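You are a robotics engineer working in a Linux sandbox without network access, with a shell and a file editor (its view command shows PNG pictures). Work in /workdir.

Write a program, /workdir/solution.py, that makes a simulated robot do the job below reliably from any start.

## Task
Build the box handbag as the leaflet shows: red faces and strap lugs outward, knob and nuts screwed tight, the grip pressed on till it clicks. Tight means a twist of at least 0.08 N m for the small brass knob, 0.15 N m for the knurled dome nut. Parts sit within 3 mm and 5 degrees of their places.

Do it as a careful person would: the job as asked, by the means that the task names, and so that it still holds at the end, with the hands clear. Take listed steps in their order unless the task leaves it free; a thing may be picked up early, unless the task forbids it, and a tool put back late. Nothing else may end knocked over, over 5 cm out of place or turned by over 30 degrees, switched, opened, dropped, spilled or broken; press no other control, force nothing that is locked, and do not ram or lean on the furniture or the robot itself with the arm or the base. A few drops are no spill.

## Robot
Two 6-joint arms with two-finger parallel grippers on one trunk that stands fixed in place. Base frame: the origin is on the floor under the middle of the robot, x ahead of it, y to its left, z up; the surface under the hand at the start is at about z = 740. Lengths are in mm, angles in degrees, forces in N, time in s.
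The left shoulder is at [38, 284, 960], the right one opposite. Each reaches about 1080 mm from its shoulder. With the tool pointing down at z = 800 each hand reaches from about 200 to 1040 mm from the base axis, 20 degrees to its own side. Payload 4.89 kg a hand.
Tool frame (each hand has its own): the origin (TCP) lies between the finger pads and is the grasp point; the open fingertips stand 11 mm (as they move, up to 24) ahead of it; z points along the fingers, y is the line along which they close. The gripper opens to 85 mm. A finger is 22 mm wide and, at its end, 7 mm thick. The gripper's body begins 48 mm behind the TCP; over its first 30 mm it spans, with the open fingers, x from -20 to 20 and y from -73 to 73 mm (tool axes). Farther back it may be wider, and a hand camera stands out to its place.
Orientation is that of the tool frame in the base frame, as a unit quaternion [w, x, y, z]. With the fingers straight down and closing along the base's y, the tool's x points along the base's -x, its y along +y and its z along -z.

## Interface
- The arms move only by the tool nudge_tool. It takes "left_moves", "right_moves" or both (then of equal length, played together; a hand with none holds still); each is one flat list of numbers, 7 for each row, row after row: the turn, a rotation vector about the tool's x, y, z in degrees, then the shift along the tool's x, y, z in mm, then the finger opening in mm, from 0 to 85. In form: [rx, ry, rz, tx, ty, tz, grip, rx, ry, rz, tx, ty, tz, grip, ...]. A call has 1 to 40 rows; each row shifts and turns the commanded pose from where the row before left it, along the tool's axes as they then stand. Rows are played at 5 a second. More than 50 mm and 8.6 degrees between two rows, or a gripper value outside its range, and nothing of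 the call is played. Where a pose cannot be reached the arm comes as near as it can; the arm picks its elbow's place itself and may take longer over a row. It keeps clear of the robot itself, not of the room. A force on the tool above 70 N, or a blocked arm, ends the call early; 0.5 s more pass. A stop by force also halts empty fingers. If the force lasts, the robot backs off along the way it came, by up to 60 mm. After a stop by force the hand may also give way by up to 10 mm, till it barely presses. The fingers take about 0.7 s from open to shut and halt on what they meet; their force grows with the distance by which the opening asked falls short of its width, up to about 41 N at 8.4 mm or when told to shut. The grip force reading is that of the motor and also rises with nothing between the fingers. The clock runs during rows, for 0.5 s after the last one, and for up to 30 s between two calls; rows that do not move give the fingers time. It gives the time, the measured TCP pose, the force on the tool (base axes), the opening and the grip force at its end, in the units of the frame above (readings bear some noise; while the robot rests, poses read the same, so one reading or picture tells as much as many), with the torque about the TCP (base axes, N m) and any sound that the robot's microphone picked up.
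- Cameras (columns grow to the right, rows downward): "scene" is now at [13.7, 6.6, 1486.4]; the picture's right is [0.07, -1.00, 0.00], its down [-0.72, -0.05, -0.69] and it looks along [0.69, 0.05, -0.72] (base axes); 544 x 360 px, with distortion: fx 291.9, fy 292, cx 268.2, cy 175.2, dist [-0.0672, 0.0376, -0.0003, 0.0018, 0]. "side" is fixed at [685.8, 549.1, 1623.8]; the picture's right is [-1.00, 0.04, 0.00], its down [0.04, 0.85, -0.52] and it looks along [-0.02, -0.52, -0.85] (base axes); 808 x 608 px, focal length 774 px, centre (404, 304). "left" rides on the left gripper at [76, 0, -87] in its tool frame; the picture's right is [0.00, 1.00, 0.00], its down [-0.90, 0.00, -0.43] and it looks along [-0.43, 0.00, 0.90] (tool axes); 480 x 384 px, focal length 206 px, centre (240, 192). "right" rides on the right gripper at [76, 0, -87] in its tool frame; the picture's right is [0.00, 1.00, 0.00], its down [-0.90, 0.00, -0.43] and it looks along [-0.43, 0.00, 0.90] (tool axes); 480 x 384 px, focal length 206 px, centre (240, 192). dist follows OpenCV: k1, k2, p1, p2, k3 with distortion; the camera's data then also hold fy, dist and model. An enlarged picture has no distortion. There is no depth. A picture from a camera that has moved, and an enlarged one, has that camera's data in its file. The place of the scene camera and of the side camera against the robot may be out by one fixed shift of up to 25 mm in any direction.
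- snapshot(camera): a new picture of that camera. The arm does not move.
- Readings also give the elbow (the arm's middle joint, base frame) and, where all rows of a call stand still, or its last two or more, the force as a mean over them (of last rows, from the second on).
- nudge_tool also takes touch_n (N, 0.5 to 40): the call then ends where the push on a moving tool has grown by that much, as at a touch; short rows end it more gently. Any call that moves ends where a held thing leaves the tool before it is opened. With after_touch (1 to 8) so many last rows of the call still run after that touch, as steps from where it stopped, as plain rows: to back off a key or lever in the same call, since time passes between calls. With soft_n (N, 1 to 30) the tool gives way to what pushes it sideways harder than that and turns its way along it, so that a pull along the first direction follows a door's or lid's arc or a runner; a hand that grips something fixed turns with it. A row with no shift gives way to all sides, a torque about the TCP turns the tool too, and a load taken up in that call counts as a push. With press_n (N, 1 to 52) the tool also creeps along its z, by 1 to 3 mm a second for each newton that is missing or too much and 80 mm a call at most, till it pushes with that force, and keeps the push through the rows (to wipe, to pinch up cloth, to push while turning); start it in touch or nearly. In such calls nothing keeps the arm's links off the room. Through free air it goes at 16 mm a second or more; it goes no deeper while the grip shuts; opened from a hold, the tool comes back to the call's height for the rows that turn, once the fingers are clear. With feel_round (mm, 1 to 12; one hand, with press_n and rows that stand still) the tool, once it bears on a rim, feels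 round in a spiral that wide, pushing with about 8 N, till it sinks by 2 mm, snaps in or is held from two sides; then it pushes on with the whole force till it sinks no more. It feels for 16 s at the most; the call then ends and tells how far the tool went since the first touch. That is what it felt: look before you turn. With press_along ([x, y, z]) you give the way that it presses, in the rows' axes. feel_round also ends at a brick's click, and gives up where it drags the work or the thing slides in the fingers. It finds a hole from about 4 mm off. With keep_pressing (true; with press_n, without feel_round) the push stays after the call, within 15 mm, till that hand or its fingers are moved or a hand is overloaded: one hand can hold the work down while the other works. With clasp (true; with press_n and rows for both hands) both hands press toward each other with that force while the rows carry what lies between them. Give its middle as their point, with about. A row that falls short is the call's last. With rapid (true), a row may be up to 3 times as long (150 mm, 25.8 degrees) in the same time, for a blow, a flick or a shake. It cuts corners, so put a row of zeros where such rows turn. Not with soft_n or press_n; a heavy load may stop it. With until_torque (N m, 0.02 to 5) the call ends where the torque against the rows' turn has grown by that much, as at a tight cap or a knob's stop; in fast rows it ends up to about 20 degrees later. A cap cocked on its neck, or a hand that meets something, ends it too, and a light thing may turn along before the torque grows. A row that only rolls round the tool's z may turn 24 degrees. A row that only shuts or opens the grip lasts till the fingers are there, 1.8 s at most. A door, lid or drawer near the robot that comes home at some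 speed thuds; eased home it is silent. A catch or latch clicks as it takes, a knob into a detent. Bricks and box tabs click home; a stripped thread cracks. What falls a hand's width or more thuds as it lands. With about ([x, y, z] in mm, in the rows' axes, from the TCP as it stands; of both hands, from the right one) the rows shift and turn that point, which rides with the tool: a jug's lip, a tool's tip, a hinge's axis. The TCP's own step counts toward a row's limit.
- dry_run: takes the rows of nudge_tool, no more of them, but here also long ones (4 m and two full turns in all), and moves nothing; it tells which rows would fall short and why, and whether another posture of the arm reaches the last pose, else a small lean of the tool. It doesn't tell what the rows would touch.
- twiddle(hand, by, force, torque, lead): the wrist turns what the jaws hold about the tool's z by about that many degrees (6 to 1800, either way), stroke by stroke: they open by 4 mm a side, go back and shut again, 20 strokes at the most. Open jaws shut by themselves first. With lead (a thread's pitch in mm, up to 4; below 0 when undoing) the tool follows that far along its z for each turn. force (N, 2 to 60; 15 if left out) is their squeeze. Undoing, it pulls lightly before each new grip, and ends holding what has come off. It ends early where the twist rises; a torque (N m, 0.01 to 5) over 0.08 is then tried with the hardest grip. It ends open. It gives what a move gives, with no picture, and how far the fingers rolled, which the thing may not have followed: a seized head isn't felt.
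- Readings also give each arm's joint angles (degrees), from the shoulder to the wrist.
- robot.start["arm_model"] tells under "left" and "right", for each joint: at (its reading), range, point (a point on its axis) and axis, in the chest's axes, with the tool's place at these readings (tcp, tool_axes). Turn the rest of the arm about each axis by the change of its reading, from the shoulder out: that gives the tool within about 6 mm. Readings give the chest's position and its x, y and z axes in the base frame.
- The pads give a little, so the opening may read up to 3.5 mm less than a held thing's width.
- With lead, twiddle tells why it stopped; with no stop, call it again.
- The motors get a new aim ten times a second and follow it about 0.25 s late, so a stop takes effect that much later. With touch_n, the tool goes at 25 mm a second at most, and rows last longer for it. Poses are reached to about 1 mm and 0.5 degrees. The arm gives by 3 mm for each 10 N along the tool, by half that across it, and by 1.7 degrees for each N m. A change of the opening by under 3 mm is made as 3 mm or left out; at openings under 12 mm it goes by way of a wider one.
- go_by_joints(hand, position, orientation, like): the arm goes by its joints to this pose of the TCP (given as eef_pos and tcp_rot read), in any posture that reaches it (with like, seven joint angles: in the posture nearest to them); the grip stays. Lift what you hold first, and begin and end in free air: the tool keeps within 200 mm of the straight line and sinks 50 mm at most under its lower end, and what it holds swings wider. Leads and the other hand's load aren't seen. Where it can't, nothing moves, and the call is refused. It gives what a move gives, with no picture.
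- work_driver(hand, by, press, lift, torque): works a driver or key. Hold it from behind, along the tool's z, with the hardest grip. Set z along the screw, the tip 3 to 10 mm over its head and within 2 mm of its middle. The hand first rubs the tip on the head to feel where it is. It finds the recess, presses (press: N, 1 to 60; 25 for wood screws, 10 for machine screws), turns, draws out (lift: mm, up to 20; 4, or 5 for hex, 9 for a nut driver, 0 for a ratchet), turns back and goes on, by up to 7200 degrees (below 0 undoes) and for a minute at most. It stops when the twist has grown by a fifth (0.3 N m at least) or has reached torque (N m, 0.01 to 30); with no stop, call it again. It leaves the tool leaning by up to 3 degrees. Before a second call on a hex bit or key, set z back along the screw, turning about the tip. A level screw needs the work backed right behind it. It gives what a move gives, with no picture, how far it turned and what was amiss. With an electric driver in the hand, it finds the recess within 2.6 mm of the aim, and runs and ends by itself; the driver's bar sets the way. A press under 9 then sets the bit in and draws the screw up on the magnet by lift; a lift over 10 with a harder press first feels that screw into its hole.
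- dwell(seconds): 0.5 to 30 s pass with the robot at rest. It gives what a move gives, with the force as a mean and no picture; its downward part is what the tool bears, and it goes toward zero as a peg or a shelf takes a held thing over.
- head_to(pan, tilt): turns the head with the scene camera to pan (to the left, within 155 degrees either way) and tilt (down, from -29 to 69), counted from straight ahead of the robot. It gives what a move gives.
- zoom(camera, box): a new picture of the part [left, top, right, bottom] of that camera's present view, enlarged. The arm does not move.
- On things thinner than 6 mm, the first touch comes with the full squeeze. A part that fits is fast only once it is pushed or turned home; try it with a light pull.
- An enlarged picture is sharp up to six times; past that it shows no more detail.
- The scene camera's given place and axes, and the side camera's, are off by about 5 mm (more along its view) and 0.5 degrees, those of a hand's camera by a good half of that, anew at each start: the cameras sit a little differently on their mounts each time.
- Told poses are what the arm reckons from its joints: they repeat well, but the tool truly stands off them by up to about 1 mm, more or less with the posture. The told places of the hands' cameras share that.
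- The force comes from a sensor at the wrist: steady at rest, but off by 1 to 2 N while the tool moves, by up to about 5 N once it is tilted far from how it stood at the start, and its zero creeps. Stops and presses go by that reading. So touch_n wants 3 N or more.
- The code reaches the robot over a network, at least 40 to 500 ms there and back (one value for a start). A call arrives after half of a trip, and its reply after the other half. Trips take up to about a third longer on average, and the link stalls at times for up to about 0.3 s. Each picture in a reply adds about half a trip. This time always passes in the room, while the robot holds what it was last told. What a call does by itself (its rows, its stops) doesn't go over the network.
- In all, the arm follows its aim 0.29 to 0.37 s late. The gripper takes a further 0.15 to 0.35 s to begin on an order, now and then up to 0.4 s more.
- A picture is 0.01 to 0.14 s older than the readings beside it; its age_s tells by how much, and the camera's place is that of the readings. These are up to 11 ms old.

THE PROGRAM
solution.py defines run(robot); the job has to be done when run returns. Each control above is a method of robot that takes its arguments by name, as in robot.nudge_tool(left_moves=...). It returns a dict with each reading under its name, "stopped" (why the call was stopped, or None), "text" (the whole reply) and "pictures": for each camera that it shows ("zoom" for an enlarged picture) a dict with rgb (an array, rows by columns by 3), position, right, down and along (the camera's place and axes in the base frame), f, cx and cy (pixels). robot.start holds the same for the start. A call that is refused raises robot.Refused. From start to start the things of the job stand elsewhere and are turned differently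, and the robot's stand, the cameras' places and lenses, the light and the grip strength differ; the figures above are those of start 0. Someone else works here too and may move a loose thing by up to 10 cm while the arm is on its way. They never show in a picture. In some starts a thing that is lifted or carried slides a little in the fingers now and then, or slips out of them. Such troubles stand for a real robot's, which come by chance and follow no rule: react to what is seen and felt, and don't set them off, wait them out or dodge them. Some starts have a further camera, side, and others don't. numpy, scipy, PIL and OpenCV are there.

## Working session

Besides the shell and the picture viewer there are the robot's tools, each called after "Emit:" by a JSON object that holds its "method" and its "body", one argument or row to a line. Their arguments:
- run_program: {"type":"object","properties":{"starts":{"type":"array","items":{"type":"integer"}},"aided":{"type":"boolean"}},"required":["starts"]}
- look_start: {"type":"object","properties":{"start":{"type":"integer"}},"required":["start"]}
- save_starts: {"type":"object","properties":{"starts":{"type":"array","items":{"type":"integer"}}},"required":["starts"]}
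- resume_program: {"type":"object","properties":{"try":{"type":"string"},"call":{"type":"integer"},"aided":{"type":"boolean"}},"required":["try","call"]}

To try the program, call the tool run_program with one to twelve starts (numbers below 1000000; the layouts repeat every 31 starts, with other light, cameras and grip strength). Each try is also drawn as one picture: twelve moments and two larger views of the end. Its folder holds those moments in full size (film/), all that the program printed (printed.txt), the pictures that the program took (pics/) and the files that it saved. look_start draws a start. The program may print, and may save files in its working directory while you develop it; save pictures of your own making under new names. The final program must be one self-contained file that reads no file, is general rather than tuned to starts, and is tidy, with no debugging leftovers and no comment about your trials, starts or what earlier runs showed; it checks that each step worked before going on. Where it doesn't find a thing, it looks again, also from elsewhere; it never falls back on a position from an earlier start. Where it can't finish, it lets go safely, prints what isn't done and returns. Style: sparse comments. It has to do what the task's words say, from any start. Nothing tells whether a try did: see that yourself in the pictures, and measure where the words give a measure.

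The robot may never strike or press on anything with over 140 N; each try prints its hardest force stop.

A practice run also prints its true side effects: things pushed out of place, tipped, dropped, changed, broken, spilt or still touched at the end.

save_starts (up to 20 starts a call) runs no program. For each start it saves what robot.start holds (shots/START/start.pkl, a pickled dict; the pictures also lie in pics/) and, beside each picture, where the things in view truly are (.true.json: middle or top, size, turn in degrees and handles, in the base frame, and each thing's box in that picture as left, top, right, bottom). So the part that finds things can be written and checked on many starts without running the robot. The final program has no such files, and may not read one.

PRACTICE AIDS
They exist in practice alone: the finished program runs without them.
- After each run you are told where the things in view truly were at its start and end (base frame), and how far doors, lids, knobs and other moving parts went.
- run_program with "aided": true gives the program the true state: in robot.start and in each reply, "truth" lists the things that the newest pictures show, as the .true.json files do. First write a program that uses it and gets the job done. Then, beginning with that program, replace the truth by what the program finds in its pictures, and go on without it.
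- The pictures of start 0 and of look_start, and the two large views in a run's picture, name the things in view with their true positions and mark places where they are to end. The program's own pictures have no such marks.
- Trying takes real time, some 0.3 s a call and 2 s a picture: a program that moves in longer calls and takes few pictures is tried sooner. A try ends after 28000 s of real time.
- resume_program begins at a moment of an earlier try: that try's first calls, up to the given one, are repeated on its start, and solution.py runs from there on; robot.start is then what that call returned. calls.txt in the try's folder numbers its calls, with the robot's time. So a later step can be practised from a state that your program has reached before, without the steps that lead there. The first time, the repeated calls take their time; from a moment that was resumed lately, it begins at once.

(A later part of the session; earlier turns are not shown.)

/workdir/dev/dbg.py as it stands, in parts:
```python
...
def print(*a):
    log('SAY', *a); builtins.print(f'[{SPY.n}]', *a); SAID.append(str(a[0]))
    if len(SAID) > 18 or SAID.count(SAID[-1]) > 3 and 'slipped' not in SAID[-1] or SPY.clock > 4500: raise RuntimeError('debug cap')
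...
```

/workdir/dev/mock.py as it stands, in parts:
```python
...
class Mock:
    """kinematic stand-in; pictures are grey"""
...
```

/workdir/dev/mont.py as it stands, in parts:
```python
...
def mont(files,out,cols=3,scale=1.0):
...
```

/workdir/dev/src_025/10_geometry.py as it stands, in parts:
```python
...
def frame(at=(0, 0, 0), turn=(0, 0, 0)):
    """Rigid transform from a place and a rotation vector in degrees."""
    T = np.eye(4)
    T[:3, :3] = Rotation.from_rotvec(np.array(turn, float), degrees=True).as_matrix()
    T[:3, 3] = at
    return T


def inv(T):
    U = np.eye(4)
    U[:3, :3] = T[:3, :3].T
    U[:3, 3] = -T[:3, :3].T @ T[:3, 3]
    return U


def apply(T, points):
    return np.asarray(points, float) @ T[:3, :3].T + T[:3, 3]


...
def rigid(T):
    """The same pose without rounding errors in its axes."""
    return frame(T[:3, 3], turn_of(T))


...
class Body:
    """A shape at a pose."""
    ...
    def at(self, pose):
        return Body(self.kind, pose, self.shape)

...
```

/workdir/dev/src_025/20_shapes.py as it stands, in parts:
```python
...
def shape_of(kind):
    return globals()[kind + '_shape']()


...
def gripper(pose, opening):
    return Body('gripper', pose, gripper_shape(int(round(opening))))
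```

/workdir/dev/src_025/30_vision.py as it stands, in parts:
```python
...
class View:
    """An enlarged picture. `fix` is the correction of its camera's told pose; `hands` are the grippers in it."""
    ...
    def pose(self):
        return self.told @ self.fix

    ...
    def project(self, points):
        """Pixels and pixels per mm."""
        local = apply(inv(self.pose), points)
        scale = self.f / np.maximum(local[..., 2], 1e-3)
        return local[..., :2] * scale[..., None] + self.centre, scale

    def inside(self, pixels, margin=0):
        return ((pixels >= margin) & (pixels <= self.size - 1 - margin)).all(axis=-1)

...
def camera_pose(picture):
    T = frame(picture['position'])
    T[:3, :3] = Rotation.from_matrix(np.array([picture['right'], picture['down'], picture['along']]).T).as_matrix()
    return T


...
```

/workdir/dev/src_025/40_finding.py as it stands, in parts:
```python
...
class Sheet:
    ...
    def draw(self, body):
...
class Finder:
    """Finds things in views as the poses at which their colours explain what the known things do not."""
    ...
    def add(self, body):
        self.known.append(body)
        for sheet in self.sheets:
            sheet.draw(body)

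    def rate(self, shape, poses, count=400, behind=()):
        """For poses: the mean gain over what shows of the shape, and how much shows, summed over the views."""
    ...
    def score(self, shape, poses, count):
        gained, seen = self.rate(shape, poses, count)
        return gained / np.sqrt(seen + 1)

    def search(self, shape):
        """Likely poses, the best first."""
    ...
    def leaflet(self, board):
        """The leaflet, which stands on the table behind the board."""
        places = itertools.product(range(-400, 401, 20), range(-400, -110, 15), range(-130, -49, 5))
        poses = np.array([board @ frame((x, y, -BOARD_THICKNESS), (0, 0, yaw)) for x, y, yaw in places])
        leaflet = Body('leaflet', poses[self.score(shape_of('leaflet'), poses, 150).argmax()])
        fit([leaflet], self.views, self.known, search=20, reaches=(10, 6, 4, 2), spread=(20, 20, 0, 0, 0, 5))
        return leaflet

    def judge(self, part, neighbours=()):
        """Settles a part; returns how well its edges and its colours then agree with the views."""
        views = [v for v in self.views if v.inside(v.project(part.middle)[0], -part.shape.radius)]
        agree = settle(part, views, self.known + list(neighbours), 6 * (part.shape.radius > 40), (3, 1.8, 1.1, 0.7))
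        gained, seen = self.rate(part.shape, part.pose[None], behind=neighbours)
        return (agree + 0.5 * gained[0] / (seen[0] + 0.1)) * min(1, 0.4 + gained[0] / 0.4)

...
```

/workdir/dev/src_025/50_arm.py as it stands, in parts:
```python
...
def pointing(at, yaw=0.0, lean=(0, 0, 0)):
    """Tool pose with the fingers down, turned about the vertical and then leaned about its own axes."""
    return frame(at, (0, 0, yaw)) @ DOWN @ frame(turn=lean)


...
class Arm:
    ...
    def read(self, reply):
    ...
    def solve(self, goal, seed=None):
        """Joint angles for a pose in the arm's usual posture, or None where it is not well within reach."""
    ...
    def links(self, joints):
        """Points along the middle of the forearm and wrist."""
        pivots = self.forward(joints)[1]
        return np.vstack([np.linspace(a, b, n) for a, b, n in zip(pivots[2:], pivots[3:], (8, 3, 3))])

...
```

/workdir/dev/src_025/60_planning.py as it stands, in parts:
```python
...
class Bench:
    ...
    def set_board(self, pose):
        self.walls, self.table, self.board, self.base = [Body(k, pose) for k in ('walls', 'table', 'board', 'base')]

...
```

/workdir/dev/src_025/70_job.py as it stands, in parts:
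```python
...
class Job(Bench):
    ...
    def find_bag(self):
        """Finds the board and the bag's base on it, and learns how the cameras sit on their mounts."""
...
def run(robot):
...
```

Emit:
{"method": "run_program", "body": {
  "starts": [20,21,22,23,24,25]
}}

```text
start 20: the program ran to its end; ended at 1982 s after 843 calls; force stops 0; side effects: none; picture: runs/025_start20/film.png
truly, at the start (base frame, mm): walnut bag end middle [823.0, 120.0, 790.0], turned 129.0 degrees; walnut bag end middle [530.0, 273.0, 790.0], turned 118.0 degrees; badge leather panel middle [695.0, 250.0, 787.0], turned -90.0 degrees; cream divider middle [745.0, 250.0, 783.0], turned -90.0 degrees; pocket leather panel middle [797.0, 250.0, 787.0], turned 90.0 degrees; walnut bag rim middle [814.0, -211.0, 757.0], turned 100.0 degrees; leather bag top middle [680.0, -260.0, 758.0], turned -89.0 degrees; strap lug middle [600.0, 81.0, 759.0], turned 90.0 degrees; black collar middle [513.0, 21.0, 754.0], turned -108.0 degrees; strap lug middle [600.0, -81.0, 759.0], turned -90.0 degrees; black collar middle [583.0, -267.0, 754.0], turned 177.0 degrees; brass bag handle middle [625.0, -260.0, 779.0], turned -90.0 degrees; small brass knob middle [651.0, 77.0, 757.0], turned 69.0 degrees; black leather grip middle [558.0, 92.0, 757.0], turned 89.0 degrees; knurled dome nut middle [515.0, 59.0, 758.0], turned 76.0 degrees; knurled dome nut middle [685.0, 129.0, 758.0], turned -82.0 degrees
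truly, at the end (base frame, mm): walnut bag end middle [721.0, 89.0, 806.0], turned 91.0 degrees; walnut bag end middle [720.0, -87.0, 806.0], turned -90.0 degrees; badge leather panel middle [699.0, 1.0, 808.0], turned -91.0 degrees; cream divider middle [721.0, 1.0, 804.0], turned 90.0 degrees; pocket leather panel middle [743.0, 2.0, 808.0], turned 89.0 degrees; walnut bag rim middle [720.0, 1.0, 851.0], turned 90.0 degrees; leather bag top middle [720.0, 1.0, 858.0], turned 90.0 degrees; strap lug middle [722.0, 100.0, 857.0], turned 90.0 degrees; black collar middle [721.0, 88.0, 864.0], turned 41.0 degrees; strap lug middle [720.0, -98.0, 857.0], turned -89.0 degrees; black collar middle [720.0, -87.0, 864.0], turned 103.0 degrees; brass bag handle middle [720.0, 0.0, 899.0], turned 90.0 degrees; small brass knob middle [720.0, 1.0, 868.0], turned 24.0 degrees; black leather grip middle [720.0, 0.0, 927.0], turned -90.0 degrees; knurled dome nut middle [720.0, -87.0, 882.0], turned -37.0 degrees; knurled dome nut middle [721.0, 89.0, 882.0], turned 67.0 degrees
found no way to take the knob
the knob is not where it was
The handbag is built.

start 21: the program ran to its end; ended at 1583 s after 1035 calls; force stops 0; side effects: none; picture: runs/025_start21/film.png
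truly, at the start (base frame, mm): walnut bag end middle [423.0, 212.0, 790.0], turned -91.0 degrees; walnut bag end middle [496.0, 215.0, 790.0], turned -60.0 degrees; badge leather panel middle [595.0, 200.0, 787.0], turned -90.0 degrees; cream divider middle [645.0, 200.0, 783.0], turned -90.0 degrees; pocket leather panel middle [697.0, 200.0, 787.0], turned 90.0 degrees; walnut bag rim middle [701.0, -276.0, 758.0], turned 93.0 degrees; leather bag top middle [587.0, -362.0, 758.0], turned 84.0 degrees; strap lug middle [500.0, 31.0, 759.0], turned 90.0 degrees; black collar middle [735.0, 75.0, 754.0], turned 69.0 degrees; strap lug middle [500.0, -131.0, 759.0], turned -90.0 degrees; black collar middle [638.0, -189.0, 754.0], turned -91.0 degrees; brass bag handle middle [444.0, -264.0, 779.0], turned 73.0 degrees; small brass knob middle [549.0, 46.0, 757.0], turned 140.0 degrees; black leather grip middle [448.0, 42.0, 757.0], turned -130.0 degrees; knurled dome nut middle [439.0, 122.0, 758.0], turned 124.0 degrees; knurled dome nut middle [418.0, -127.0, 758.0], turned -129.0 degrees
truly, at the end (base frame, mm): walnut bag end middle [619.0, -138.0, 806.0], turned -90.0 degrees; walnut bag end middle [619.0, 38.0, 806.0], turned 90.0 degrees; badge leather panel middle [596.0, -49.0, 808.0], turned -90.0 degrees; cream divider middle [618.0, -49.0, 804.0], turned -90.0 degrees; pocket leather panel middle [640.0, -49.0, 808.0], turned 90.0 degrees; walnut bag rim middle [619.0, -50.0, 851.0], turned 90.0 degrees; leather bag top middle [620.0, -50.0, 858.0], turned -90.0 degrees; strap lug middle [500.0, 31.0, 759.0], turned 90.0 degrees; black collar middle [735.0, 75.0, 754.0], turned 69.0 degrees; strap lug middle [615.0, 47.0, 857.0], turned 116.0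 degrees; black collar middle [638.0, -189.0, 754.0], turned -91.0 degrees; brass bag handle middle [444.0, -264.0, 779.0], turned 73.0 degrees; small brass knob middle [620.0, -50.0, 868.0], turned 95.0 degrees; black leather grip middle [448.0, 42.0, 757.0], turned -130.0 degrees; knurled dome nut middle [439.0, 122.0, 758.0], turned 124.0 degrees; knurled dome nut middle [418.0, -127.0, 758.0], turned -129.0 degrees
the divider slipped out of the fingers
the lug is not where it was
the lug is not where it was
the lug is not where it was
the lug is not where it was
the lug is not where it was
the lug is not where it was
the lug is not where it was
the lug is not where it was
the lug is not where it was
the lug is not where it was
the lug is not where it was
the lug is not where it was
the lug is not where it was
the lug is not where it was
gave up on the lug
Not done: lug, collar, collar, handle, nut, nut, grip

start 22: the program ran to its end; ended at 2025 s after 1010 calls; force stops 0; side effects: none; picture: runs/025_start22/film.png
truly, at the start (base frame, mm): walnut bag end middle [560.0, 227.0, 790.0], turned 33.0 degrees; walnut bag end middle [875.0, 164.0, 790.0], turned -2.0 degrees; badge leather panel middle [745.0, 250.0, 787.0], turned -90.0 degrees; cream divider middle [795.0, 250.0, 783.0], turned -90.0 degrees; pocket leather panel middle [847.0, 250.0, 787.0], turned 90.0 degrees; walnut bag rim middle [894.0, -210.0, 752.0], turned 73.0 degrees; leather bag top middle [790.0, -267.0, 759.0], turned -90.0 degrees; strap lug middle [650.0, 81.0, 759.0], turned 90.0 degrees; black collar middle [575.0, -99.0, 754.0], turned -46.0 degrees; strap lug middle [650.0, -81.0, 759.0], turned -90.0 degrees; black collar middle [903.0,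 21.0, 749.0], turned 82.0 degrees; brass bag handle middle [615.0, -208.0, 779.0], turned -38.0 degrees; small brass knob middle [684.0, -15.0, 757.0], turned 20.0 degrees; black leather grip middle [616.0, 36.0, 757.0], turned -173.0 degrees; knurled dome nut middle [847.0, 56.0, 758.0], turned 144.0 degrees; knurled dome nut middle [584.0, 123.0, 758.0], turned -52.0 degrees
truly, at the end (base frame, mm): walnut bag end middle [769.0, -89.0, 806.0], turned -91.0 degrees; walnut bag end middle [771.0, 88.0, 806.0], turned 88.0 degrees; badge leather panel middle [748.0, 0.0, 808.0], turned -91.0 degrees; cream divider middle [770.0, 0.0, 804.0], turned -91.0 degrees; pocket leather panel middle [792.0, -1.0, 808.0], turned 89.0 degrees; walnut bag rim middle [771.0, -1.0, 851.0], turned -91.0 degrees; leather bag top middle [771.0, -2.0, 858.0], turned 89.0 degrees; strap lug middle [771.0, 98.0, 857.0], turned 89.0 degrees; black collar middle [768.0, -89.0, 864.0], turned -92.0 degrees; strap lug middle [768.0, -98.0, 857.0], turned -91.0 degrees; black collar middle [771.0, 88.0, 864.0], turned 33.0 degrees; brass bag handle middle [770.0, 0.0, 899.0], turned -91.0 degrees; small brass knob middle [771.0, -2.0, 868.0], turned 63.0 degrees; black leather grip middle [770.0, 0.0, 927.0], turned 89.0 degrees; knurled dome nut middle [771.0, 88.0, 882.0], turned -99.0 degrees; knurled dome nut middle [769.0, -88.0, 882.0], turned 103.0 degrees
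the top slipped out of the fingers
the lug slipped out of the fingers
the lug slipped out of the fingers
the collar slipped out of the fingers
the collar slipped out of the fingers
the grip slipped out of the fingers
The handbag is built.

start 23: the program ran to its end; ended at 1596 s after 692 calls; force stops 0; side effects: none; picture: runs/025_start23/film.png
truly, at the start (base frame, mm): walnut bag end middle [835.0, -25.0, 790.0], turned -23.0 degrees; walnut bag end middle [679.0, 201.0, 790.0], turned 127.0 degrees; badge leather panel middle [745.0, 200.0, 787.0], turned -90.0 degrees; cream divider middle [795.0, 200.0, 783.0], turned -90.0 degrees; pocket leather panel middle [847.0, 200.0, 787.0], turned 90.0 degrees; walnut bag rim middle [874.0, -342.0, 758.0], turned -71.0 degrees; leather bag top middle [762.0, -331.0, 758.0], turned -99.0 degrees; strap lug middle [650.0, 31.0, 759.0], turned 90.0 degrees; black collar middle [669.0, 282.0, 754.0], turned 124.0 degrees; strap lug middle [650.0, -131.0, 759.0], turned -90.0 degrees; black collar middle [601.0, -293.0, 754.0], turned 128.0 degrees; brass bag handle middle [675.0, -310.0, 779.0], turned -90.0 degrees; small brass knob middle [712.0, 37.0, 757.0], turned -14.0 degrees; black leather grip middle [673.0, -65.0, 757.0], turned 100.0 degrees; knurled dome nut middle [568.0, 196.0, 758.0], turned -60.0 degrees; knurled dome nut middle [537.0, -133.0, 750.0], turned 93.0 degrees
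truly, at the end (base frame, mm): walnut bag end middle [771.0, 37.0, 806.0], turned 89.0 degrees; walnut bag end middle [770.0, -139.0, 806.0], turned -90.0 degrees; badge leather panel middle [749.0, -51.0, 808.0], turned -90.0 degrees; cream divider middle [771.0, -51.0, 804.0], turned -90.0 degrees; pocket leather panel middle [793.0, -52.0, 808.0], turned 90.0 degrees; walnut bag rim middle [771.0, -51.0, 851.0], turned 90.0 degrees; leather bag top middle [771.0, -52.0, 858.0], turned 90.0 degrees; strap lug middle [772.0, 47.0, 857.0], turned 89.0 degrees; black collar middle [771.0, 37.0, 864.0], turned -26.0 degrees; strap lug middle [771.0, -149.0, 857.0], turned -90.0 degrees; black collar middle [771.0, -139.0, 864.0], turned 128.0 degrees; brass bag handle middle [771.0, -51.0, 899.0], turned 90.0 degrees; small brass knob middle [771.0, -52.0, 868.0], turned -115.0 degrees; black leather grip middle [771.0, -51.0, 927.0], turned -90.0 degrees; knurled dome nut middle [771.0, 37.0, 882.0], turned -174.0 degrees; knurled dome nut middle [770.0, -139.0, 882.0], turned -116.0 degrees
The handbag is built.

start 24: the program ran to its end; ended at 1917 s after 956 calls; force stops 0; side effects: none; picture: runs/025_start24/film.png
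truly, at the start (base frame, mm): walnut bag end middle [519.0, 42.0, 790.0], turned 160.0 degrees; walnut bag end middle [550.0, 121.0, 790.0], turned -122.0 degrees; badge leather panel middle [695.0, 200.0, 787.0], turned -90.0 degrees; cream divider middle [745.0, 200.0, 783.0], turned -90.0 degrees; pocket leather panel middle [797.0, 200.0, 787.0], turned 90.0 degrees; walnut bag rim middle [831.0, -386.0, 757.0], turned 76.0 degrees; leather bag top middle [700.0, -300.0, 758.0], turned -90.0 degrees; strap lug middle [600.0, 31.0, 759.0], turned 90.0 degrees; black collar middle [802.0, 45.0, 754.0], turned 103.0 degrees; strap lug middle [600.0, -131.0, 759.0], turned -90.0 degrees; black collar middle [501.0, -48.0, 745.0], turned 130.0 degrees; brass bag handle middle [625.0, -310.0, 779.0], turned -90.0 degrees; small brass knob middle [552.0, -126.0, 757.0], turned -100.0 degrees; black leather grip middle [573.0, -61.0, 757.0], turned -104.0 degrees; knurled dome nut middle [700.0, 91.0, 758.0], turned 146.0 degrees; knurled dome nut middle [577.0, -302.0, 758.0], turned -76.0 degrees
truly, at the end (base frame, mm): walnut bag end middle [720.0, -138.0, 806.0], turned -90.0 degrees; walnut bag end middle [719.0, 39.0, 806.0], turned 90.0 degrees; badge leather panel middle [697.0, -49.0, 808.0], turned -90.0 degrees; cream divider middle [719.0, -49.0, 804.0], turned -90.0 degrees; pocket leather panel middle [741.0, -50.0, 808.0], turned 90.0 degrees; walnut bag rim middle [720.0, -49.0, 851.0], turned 91.0 degrees; leather bag top middle [720.0, -48.0, 858.0], turned 91.0 degrees; strap lug middle [719.0, 49.0, 857.0], turned 90.0 degrees; black collar middle [719.0, 39.0, 864.0], turned -163.0 degrees; strap lug middle [720.0, -147.0, 857.0], turned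 -91.0 degrees; black collar middle [720.0, -137.0, 864.0], turned -165.0 degrees; brass bag handle middle [719.0, -49.0, 899.0], turned 90.0 degrees; small brass knob middle [720.0, -48.0, 868.0], turned 127.0 degrees; black leather grip middle [719.0, -49.0, 927.0], turned 90.0 degrees; knurled dome nut middle [719.0, 39.0, 882.0], turned -25.0 degrees; knurled dome nut middle [720.0, -137.0, 882.0], turned -40.0 degrees
the end slipped out of the fingers
the fingers missed the top
the top slipped out of the fingers
the top slipped out of the fingers
found no way to take the collar
The handbag is built.

start 25: the program ran to its end; ended at 2686 s after 1206 calls; force stops 0; side effects: none; picture: runs/025_start25/film.png
truly, at the start (base frame, mm): walnut bag end middle [738.0, 58.0, 790.0], turned -157.0 degrees; walnut bag end middle [485.0, 234.0, 790.0], turned 97.0 degrees; badge leather panel middle [645.0, 200.0, 787.0], turned -90.0 degrees; cream divider middle [695.0, 200.0, 783.0], turned -90.0 degrees; pocket leather panel middle [747.0, 200.0, 787.0], turned 90.0 degrees; walnut bag rim middle [782.0, -252.0, 755.0], turned 95.0 degrees; leather bag top middle [650.0, -300.0, 758.0], turned -90.0 degrees; strap lug middle [550.0, 31.0, 759.0], turned 90.0 degrees; strap lug middle [550.0, -131.0, 759.0], turned -90.0 degrees; black collar middle [689.0, 88.0, 754.0], turned 116.0 degrees; brass bag handle middle [469.0, -35.0, 779.0], turned -83.0 degrees; small brass knob middle [553.0, -64.0, 757.0], turned 24.0 degrees; black leather grip middle [520.0, -50.0, 757.0], turned -90.0 degrees; knurled dome nut middle [549.0, 211.0, 758.0], turned -110.0 degrees; knurled dome nut middle [534.0, -325.0, 758.0], turned 19.0 degrees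; bag floor middle [670.0, -50.0, 815.0], turned -90.0 degrees
truly, at the end (base frame, mm): walnut bag end middle [672.0, 38.0, 806.0], turned 90.0 degrees; walnut bag end middle [670.0, -138.0, 806.0], turned -90.0 degrees; badge leather panel middle [649.0, -50.0, 808.0], turned -91.0 degrees; cream divider middle [671.0, -50.0, 804.0], turned -91.0 degrees; pocket leather panel middle [693.0, -50.0, 808.0], turned 89.0 degrees; walnut bag rim middle [671.0, -50.0, 851.0], turned 90.0 degrees; leather bag top middle [672.0, -50.0, 858.0], turned -90.0 degrees; strap lug middle [671.0, 48.0, 857.0], turned 90.0 degrees; black collar middle [670.0, -138.0, 864.0], turned 160.0 degrees; strap lug middle [671.0, -148.0, 857.0], turned -90.0 degrees; black collar middle [672.0, 38.0, 864.0], turned 39.0 degrees; brass bag handle middle [671.0, -50.0, 899.0], turned -91.0 degrees; small brass knob middle [672.0, -50.0, 868.0], turned 27.0 degrees; black leather grip middle [671.0, -50.0, 927.0], turned -91.0 degrees; knurled dome nut middle [672.0, 38.0, 882.0], turned 115.0 degrees; knurled dome nut middle [670.0, -138.0, 882.0], turned -43.0 degrees
the top slipped out of the fingers
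the fingers missed the top
the fingers missed the top
the fingers missed the top
the fingers missed the top
The handbag is built.
```

```bash
cd /workdir; ls runs/025_start21; wc -l runs/025_start21/calls.txt; ls runs/025_start21/pics | wc -l; head -5 runs/025_start21/calls.txt | cut -c1-300; grep -n twiddle runs/025_start21/calls.txt | cut -c1-200
```

```text
calls.txt
film
film.png
pics
printed.txt
solution.py
1035 runs/025_start21/calls.txt
1330
1 2.8 s nudge_tool
2 5.6 s nudge_tool
3 5.7 s zoom
4 8.9 s nudge_tool
5 9.1 s zoom
339:339 586.6 s twiddle
342:342 610.7 s twiddle
345:345 634.8 s twiddle
348:348 660.1 s twiddle
351:351 684.5 s twiddle
354:354 715.2 s twiddle
357:357 731.0 s twiddle
```

View /workdir/runs/025_start21/film.png

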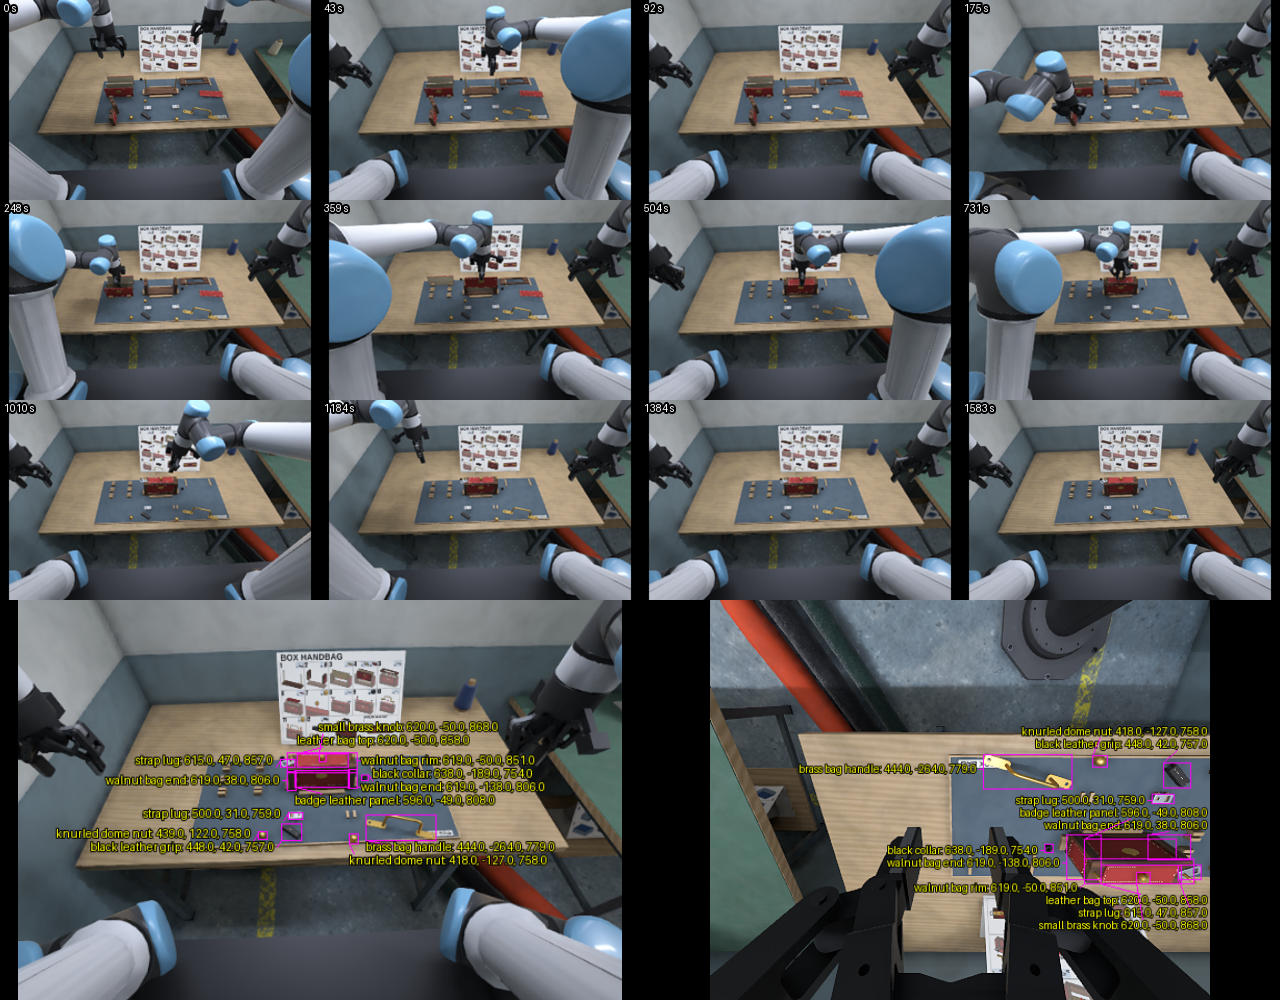

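```bash
cd /workdir; cat runs/025_start21/printed.txt | head -30; ls runs/025_start21/pics | sed -n '1,6p'; sed -n '358,520p' runs/025_start21/calls.txt | awk '{printf "%s:%s:%s ", $1,$2,substr($4,1,1)}'; cat dev/mont.py; f=$(ls runs/025_start21/pics/*.json | sed -n 300p); echo $f; cat $f
```

```text
the divider slipped out of the fingers
the lug is not where it was
the lug is not where it was
the lug is not where it was
the lug is not where it was
the lug is not where it was
the lug is not where it was
the lug is not where it was
the lug is not where it was
the lug is not where it was
the lug is not where it was
the lug is not where it was
the lug is not where it was
the lug is not where it was
the lug is not where it was
gave up on the lug
Not done: lug, collar, collar, handle, nut, nut, grip
000_left.json
000_left.png
000_right.json
000_right.png
000_scene.json
000_scene.png
358:732.4:n 359:733.8:n 360:735.1:n 361:737.1:n 362:739.3:n 363:739.4:z 364:739.6:z 365:739.9:z 366:740.3:z 367:752.9:n 368:753.0:z 369:755.7:n 370:755.8:z 371:762.6:n 372:762.7:z 373:762.9:z 374:763.2:z 375:763.4:z 376:766.8:n 377:767.0:z 378:767.2:z 379:767.4:z 380:767.6:z 381:772.7:n 382:772.9:z 383:773.1:z 384:773.3:z 385:773.5:z 386:776.6:n 387:779.0:n 388:779.2:z 389:779.4:z 390:779.6:z 391:779.9:z 392:783.5:n 393:783.7:z 394:783.9:z 395:784.1:z 396:784.4:z 397:789.5:n 398:789.6:z 399:789.8:z 400:790.0:z 401:790.2:z 402:793.3:n 403:793.4:z 404:793.6:z 405:793.9:z 406:794.2:z 407:794.4:z 408:794.7:z 409:805.1:n 410:805.3:z 411:807.2:n 412:807.3:z 413:809.3:n 414:811.9:n 415:813.6:n 416:814.0:z 417:815.8:n 418:822.8:n 419:822.9:z 420:823.2:z 421:823.7:z 422:825.8:n 423:827.2:n 424:830.0:n 425:831.2:n 426:833.4:n 427:835.1:n 428:837.1:n 429:840.8:n 430:840.9:z 431:841.1:z 432:841.3:z 433:841.9:z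 434:851.7:n 435:851.9:z 436:853.8:n 437:853.9:z 438:860.5:n 439:863.3:n 440:863.5:z 441:863.7:z 442:863.9:z 443:864.1:z 444:867.4:n 445:867.5:z 446:867.8:z 447:868.0:z 448:868.2:z 449:873.3:n 450:873.4:z 451:873.6:z 452:874.0:z 453:874.2:z 454:877.1:n 455:879.6:n 456:879.8:z 457:880.0:z 458:880.2:z 459:880.4:z 460:883.7:n 461:883.9:z 462:884.1:z 463:884.3:z 464:884.5:z 465:889.6:n 466:889.7:z 467:889.9:z 468:890.1:z 469:890.4:z 470:893.2:n 471:893.4:z 472:893.6:z 473:893.8:z 474:894.0:z 475:894.2:z 476:894.4:z 477:903.9:n 478:904.1:z 479:906.2:n 480:906.3:z 481:910.5:n 482:913.3:n 483:913.5:z 484:913.7:z 485:913.9:z 486:914.1:z 487:917.6:n 488:917.7:z 489:917.9:z 490:918.1:z 491:918.4:z 492:923.4:n 493:923.6:z 494:923.8:z 495:924.0:z 496:924.2:z 497:927.3:n 498:929.8:n 499:929.9:z 500:930.1:z 501:930.3:z 502:930.5:z 503:933.8:n 504:934.0:z 505:934.2:z 506:934.4:z 507:934.6:z 508:939.7:n 509:939.8:z 510:940.0:z 511:940.3:z 512:940.5:z 513:943.6:n 514:943.7:z 515:943.9:z 516:944.1:z 517:944.3:z 518:944.5:z 519:944.7:z 520:959.2:n import sys,glob
from PIL import Image, ImageDraw
def mont(files,out,cols=3,scale=1.0):
    ims=[Image.open(f).convert('RGB') if isinstance(f,str) else Image.fromarray(f) for f in files]
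    w=int(max(i.width for i in ims)*scale);h=int(max(i.height for i in ims)*scale)
    o=Image.new('RGB',(cols*w,((len(ims)+cols-1)//cols)*h))
    for k,i in enumerate(ims):
        i=i.resize((int(i.width*scale),int(i.height*scale)),Image.LANCZOS)
        if isinstance(files[k],str): ImageDraw.Draw(i).text((2,2),files[k].split('/')[-1][:-4],fill=(255,255,0))
        o.paste(i,((k%cols)*w,(k//cols)*h))
    o.save(out)
if __name__=='__main__':
    mont(sys.argv[3:],'/workdir/pics/m.png',int(sys.argv[1]),float(sys.argv[2]))
runs/025_start21/pics/503_zoom.json
{"position": [413.1, -239.4, 1135.4], "right": [-0.0012, 1.0, 0.0023], "down": [0.9027, 0.0002, 0.4303], "along": [0.4303, 0.0026, -0.9027], "f": 411.1, "cx": 480.0, "cy": 128.0, "age_s": 0.124}
```

```bash
cd /workdir; cat > dev/zs.py <<'E'
import sys,glob
sys.path.insert(0,'/workdir/dev')
from mont import mont
from PIL import Image,ImageDraw
import numpy as np
def zooms(run):
    calls=[int(l.split()[0]) for l in open(f'/workdir/runs/{run}/calls.txt') if l.split()[-1]=='zoom']
    fs=sorted(glob.glob(f'/workdir/runs/{run}/pics/*_zoom.png'),key=lambda f:int(f.split('/')[-1].split('_')[0]))
    return dict(zip(calls,fs))
if __name__=='__main__':
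    Z=zooms(sys.argv[1]); ims=[]
    for c in sys.argv[4:]:
        im=Image.open(Z[int(c)]).convert('RGB'); ImageDraw.Draw(im).text((4,4),c,fill=(255,255,0),font_size=24); ims.append(np.array(im))
    mont(ims,'/workdir/pics/m.png',int(sys.argv[2]),float(sys.argv[3]))
E
python3 dev/zs.py 025_start21 4 0.7 368 370 410 412 416 419 420 421 430 431 432 433 435 437 478 480
```

```text
(no output)
```

View /workdir/pics/m.png

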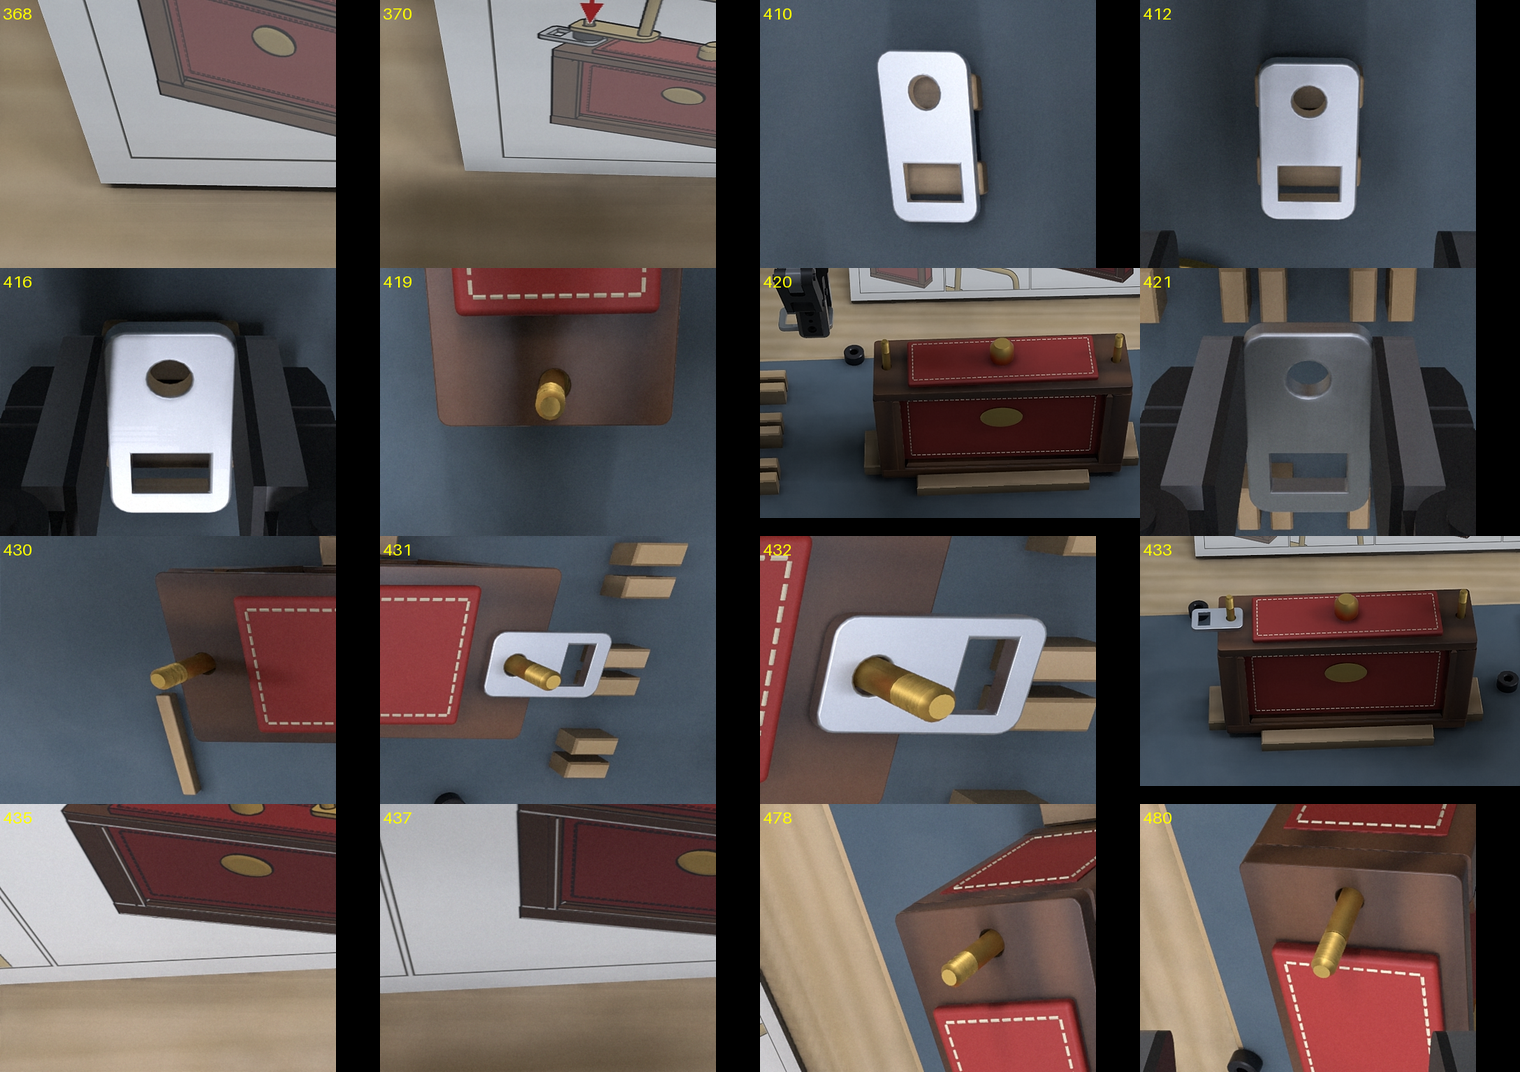

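```bash
cd /workdir; export OMP_NUM_THREADS=1 OPENBLAS_NUM_THREADS=1; cat > dev/rp.py <<'E'
# offline replay of an unaided run's calibration and surveys from its saved pictures
exec(open('/workdir/dev/mock.py').read())
from zs import zooms
from PIL import Image
def picture(f):
    d=json.load(open(f[:-4]+'.json')); d['rgb']=np.array(Image.open(f).convert('RGB')); return d
class Replay(Mock):
    def __init__(s,run):
        n=run.split('start')[1]
        s.start=pickle.load(open(f'/workdir/shots/{n}/start.pkl','rb')); s.say=lambda k:''; s.width={'left':85,'right':85}; s.held=None
        s.Z=zooms(run); s.it=iter(s.Z.items())
    def nudge_tool(s,**k):
        import io,contextlib
        with contextlib.redirect_stdout(io.StringIO()): return Mock.nudge_tool(s,**k)
    def zoom(s,camera,box):
        s.n,f=next(s.it); return {'pictures':{'zoom':picture(f)}}
def begin(run):
    r=Replay(run); job=r.job=Job(r); r.T={a.name:a.pose.copy() for a in job.arms}
    p=f'/tmp/cal_{run}.pkl'
    if not os.path.exists(p):
        job.find_bag(); pickle.dump((job.board.pose,[a.fix for a in job.arms],job.head.fix,r.n),open(p,'wb'))
    B,fx,hf,n=pickle.load(open(p,'rb')); job.set_board(B); job.head.fix=hf
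    for a,f in zip(job.arms,fx): a.fix=f
    job.calend=n
    return r,job
def view_at(job,c,opening=85,cam=None):
    d=picture(job.robot.Z[c]); P=camera_pose(d)
    if P[2,3]>1400:
        hands=[]
        for a in job.arms:
            T=pointing((380,a.side*410,1100)); hands+=[gripper(T,85)]+[Body('link',frame(p)) for p in a.links(a.solve(T))[::2]]
        v=View(d,'scene',job.head.fix,hands)
    else:
        a=job.arms[cam if cam is not None else int(P[1,3]<job.board.pose[1,3])]
        v=View(d,a.name,a.fix,[gripper(rigid(P@inv(a.mount)),opening)])
    v.n=c; return v
E
ls shots | tr '\n' ' '; head -110 runs/025_start21/calls.txt | awk '{printf "%s:%s:%s ", $1,$2,substr($4,1,1)}'
```

```text
0 1 10 11 12 13 14 15 16 17 18 19 2 3 4 5 6 7 8 9 1:2.8:n 2:5.6:n 3:5.7:z 4:8.9:n 5:9.1:z 6:9.3:z 7:9.5:z 8:9.7:z 9:13.0:n 10:13.1:z 11:13.3:z 12:13.5:z 13:13.7:z 14:18.6:n 15:18.8:z 16:19.0:z 17:19.2:z 18:19.4:z 19:22.2:n 20:24.6:n 21:24.8:z 22:25.0:z 23:25.2:z 24:25.4:z 25:28.7:n 26:28.9:z 27:29.1:z 28:29.3:z 29:29.5:z 30:34.7:n 31:34.8:z 32:35.0:z 33:35.2:z 34:35.5:z 35:42.9:n 36:43.0:z 37:43.3:z 38:47.2:n 39:47.3:z 40:47.5:z 41:49.8:n 42:49.9:z 43:50.1:z 44:53.4:n 45:53.6:z 46:53.8:z 47:56.2:n 48:56.4:z 49:56.6:z 50:59.5:n 51:59.6:z 52:60.0:z 53:68.1:n 54:72.0:n 55:72.2:z 56:72.4:z 57:76.2:n 58:76.4:z 59:76.6:z 60:78.9:n 61:79.0:z 62:79.2:z 63:82.5:n 64:82.6:z 65:82.8:z 66:85.3:n 67:85.5:z 68:85.7:z 69:91.7:n 70:91.9:z 71:92.1:z 72:92.3:z 73:93.2:z 74:93.4:z 75:93.7:z 76:93.9:z 77:94.1:z 78:94.3:z 79:129.7:n 80:129.9:z 81:131.8:n 82:131.9:z 83:133.9:n 84:136.5:n 85:138.5:n 86:138.7:z 87:140.5:n 88:146.0:n 89:146.2:z 90:146.5:z 91:146.8:z 92:149.9:n 93:151.4:n 94:154.4:n 95:159.2:n 96:161.3:n 97:162.9:n 98:164.9:n 99:167.4:n 100:167.5:z 101:167.7:z 102:167.9:z 103:168.5:z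 104:175.2:n 105:175.4:z 106:177.3:n 107:177.4:z 108:179.3:n 109:181.9:n 110:183.7:n 
```

Emit:
{"method": "save_starts", "body": {
  "starts": [20,21,22,23,24,25]
}}

```text
shots/20: start.pkl, pics/000_scene.true.json, pics/000_right.true.json, pics/000_left.true.json, pics/000_side.true.json
shots/21: start.pkl, pics/000_scene.true.json, pics/000_right.true.json, pics/000_left.true.json, pics/000_side.true.json
shots/22: start.pkl, pics/000_scene.true.json, pics/000_right.true.json, pics/000_left.true.json, pics/000_side.true.json
shots/23: start.pkl, pics/000_scene.true.json, pics/000_right.true.json, pics/000_left.true.json, pics/000_side.true.json
shots/24: start.pkl, pics/000_scene.true.json, pics/000_right.true.json, pics/000_left.true.json, pics/000_side.true.json
shots/25: start.pkl, pics/000_scene.true.json, pics/000_right.true.json, pics/000_left.true.json, pics/000_side.true.json
```

```bash
cd /workdir; export OMP_NUM_THREADS=1 OPENBLAS_NUM_THREADS=1; cat > /tmp/r1.py <<'E'
exec(open('/workdir/dev/rp.py').read())
r,job=begin('025_start21'); print(six(job.board.pose),job.calend)
V=[view_at(job,c,cam=0 if c<19 else 1) for c in r.Z if 5<=c<=34 or 73<=c<=78]
F=Finder(V,[job.table,job.board,job.base]); job.leaflet=F.leaflet(job.board.pose); F.add(job.leaflet); print('leaflet',six(job.leaflet.pose))
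lug=Body('lug',frame((500,31,759),(0,0,90))@frame(-shape_of('lug').middle))
lug2=Body('lug',frame((500,-131,759),(0,0,-90))@frame(-shape_of('lug').middle))
ims=[]
for L in (lug,lug2):
  print('score',F.score(L.shape,L.pose[None],400),F.rate(L.shape,L.pose[None]),'judge',F.judge(L.at(L.pose)))
  for v in V:
    p,s=v.project(L.middle)
    if v.inside(p,10):
        h=int(32*s); im=cv2.getRectSubPix(v.rgb,(2*h,2*h),tuple(map(float,p))); im=cv2.resize(im,(200,200),interpolation=cv2.INTER_CUBIC); cv2.putText(im,str(v.n),(3,15),0,.5,(255,255,0)); ims.append(im)
for v in V:
    if v.inside(v.project(job.leaflet.middle-100*Z)[0],-200): ims.append(cv2.resize(draw(v,[job.leaflet]),(200,200)))
mont(ims,'/workdir/pics/m.png',7,1)
for k in range(3):
    P=F.search(lug.shape); print([ (apply(T,lug.shape.middle).round().astype(int).tolist(),round(float(s),2)) for T,s in zip(P,F.score(lug.shape,P,400))])
pickle.dump(job.leaflet.pose,open('/tmp/leaf21.pkl','wb'))
E
time python3 /tmp/r1.py
```

```text
[619.98 -49.43 749.     0.     0.    90.02] 72
leaflet [ 843.42 -130.03  740.     -0.      0.     -9.18]
score [0.91] (array([1.55]), array([1.88])) judge 1.3803756383114956
score [0.98] (array([1.72]), array([2.1])) judge 1.380146390698144
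[([827, 62, 750], 0.91), ([826, 62, 751], 0.91), ([825, -107, 748], 0.9), ([829, -109, 744], 0.89), ([824, -103, 750], 0.89), ([825, -106, 748], 0.88), ([830, -102, 742], 0.88), ([828, 58, 748], 0.88), ([823, -113, 751], 0.87), ([824, -98, 751], 0.87), ([818, 54, 758], 0.86), ([828, -115, 744], 0.86), ([824, -109, 750], 0.86), ([830, 61, 748], 0.86), ([829, -107, 743], 0.85), ([819, -112, 756], 0.84), ([818, 60, 760], 0.83), ([820, -122, 755], 0.82), ([823, -128, 752], 0.79), ([831, -80, 740], 0.77)]
[([500, -130, 758], 0.97), ([827, 62, 751], 0.91), ([825, 62, 753], 0.9), ([823, -111, 750], 0.9), ([824, -101, 751], 0.9), ([824, -118, 751], 0.9), ([827, 62, 751], 0.89), ([824, -123, 748], 0.89), ([822, -99, 754], 0.88), ([831, -103, 742], 0.88), ([829, -100, 743], 0.88), ([828, -112, 745], 0.88), ([825, 59, 751], 0.86), ([825, 67, 757], 0.85), ([818, -109, 759], 0.85), ([832, 58, 742], 0.85), ([823, -122, 749], 0.84), ([831, 40, 742], 0.8), ([826, -126, 748], 0.79), ([832, 29, 739], 0.77)]
[([827, 62, 750], 0.91), ([819, 60, 759], 0.89), ([831, -98, 742], 0.89), ([830, -99, 743], 0.89), ([823, 58, 753], 0.89), ([830, -101, 742], 0.88), ([831, -121, 743], 0.88), ([823, -106, 752], 0.88), ([819, 58, 759], 0.87), ([825, -112, 750], 0.87), ([830, 59, 745], 0.86), ([833, -98, 742], 0.86), ([818, -109, 758], 0.85), ([831, -117, 741], 0.85), ([819, 59, 760], 0.85), ([831, 51, 743], 0.84), ([824, -85, 751], 0.8), ([830, -128, 740], 0.79), ([830, 20, 743], 0.73), ([823, -153, 749], 0.68)]
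real	0m28.306s
user	0m25.378s
sys	0m3.134s
```

View /workdir/pics/m.png

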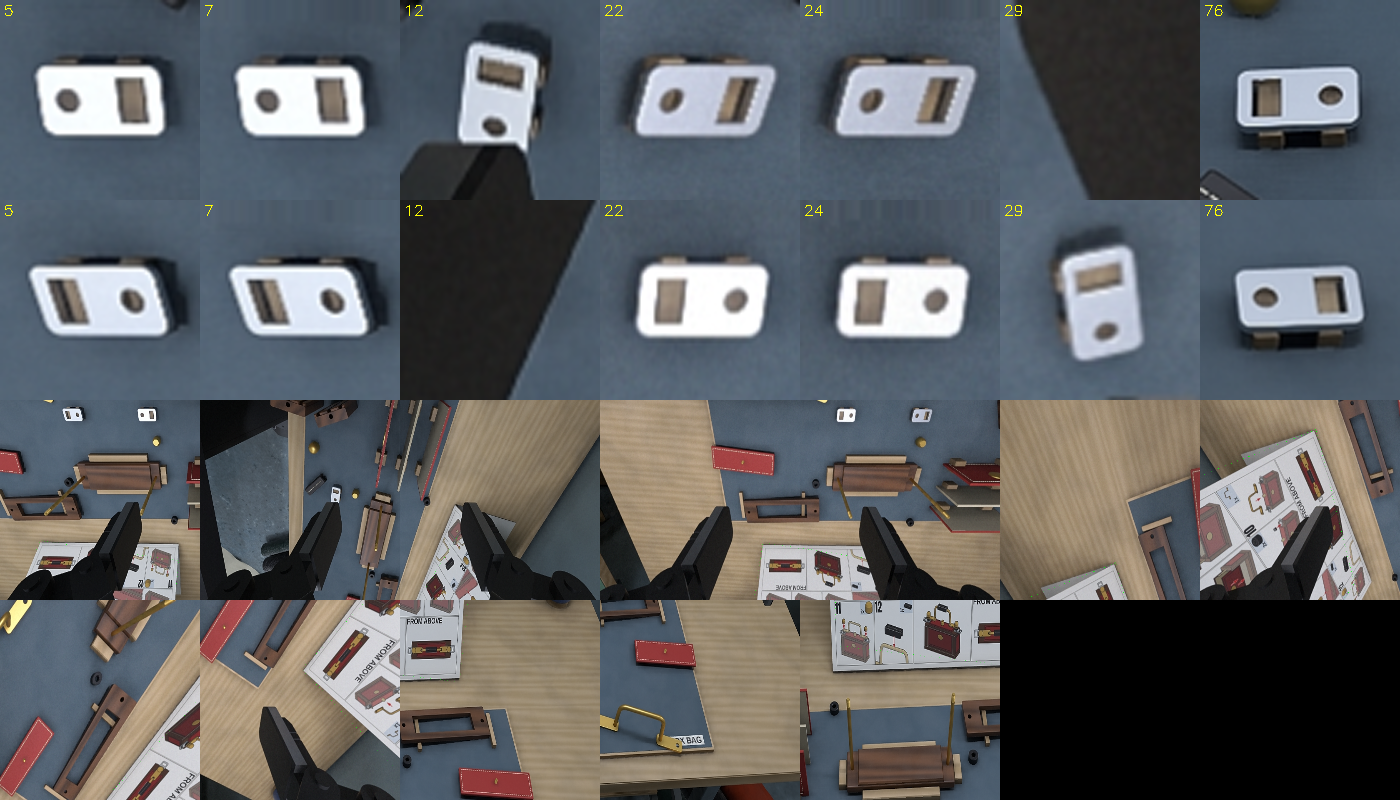

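```bash
cd /workdir; export OMP_NUM_THREADS=1 OPENBLAS_NUM_THREADS=1; cat > /tmp/r2.py <<'E'
exec(open('/workdir/dev/rp.py').read())
r,job=begin('025_start21')
L=Body('leaflet',pickle.load(open('/tmp/leaf21.pkl','rb')))
def wire(v,b):
    im=v.rgb.copy()
    for s in b.shape.solids:
        for a,c,*_ in s.edges:
            p=v.project(apply(b.pose,np.linspace(a,c,30)))
            for u,w in zip(p[0][p[1]<50],p[0][p[1]<50][1:]): cv2.line(im,tuple(map(int,u)),tuple(map(int,w)),(0,255,0),1)
    return im
ims=[wire(view_at(job,3),L)]+[wire(view_at(job,c,cam=0 if c<19 else 1),L) for c in (7,8,23,24,75)]
mont(ims,'/workdir/pics/m.png',3,1)
ims=[]
for c in r.Z:
    if c>430:
        d=json.load(open(r.Z[c][:-4]+'.json'))
        if d['position'][2]>1400:
            v=view_at(job,c); p,s=v.project(np.array((619,45,857.)))
            if v.inside(p,5):
                h=int(40*s); im=cv2.getRectSubPix(v.rgb,(2*h,2*h),tuple(map(float,p))); im=cv2.resize(im,(160,160),interpolation=cv2.INTER_CUBIC); cv2.putText(im,str(v.n),(3,15),0,.5,(255,255,0)); ims.append(im)
mont(ims,'/workdir/pics/m2.png',8,1)
E
time python3 /tmp/r2.py
```

```text
real	0m2.821s
user	0m2.589s
sys	0m0.152s
```

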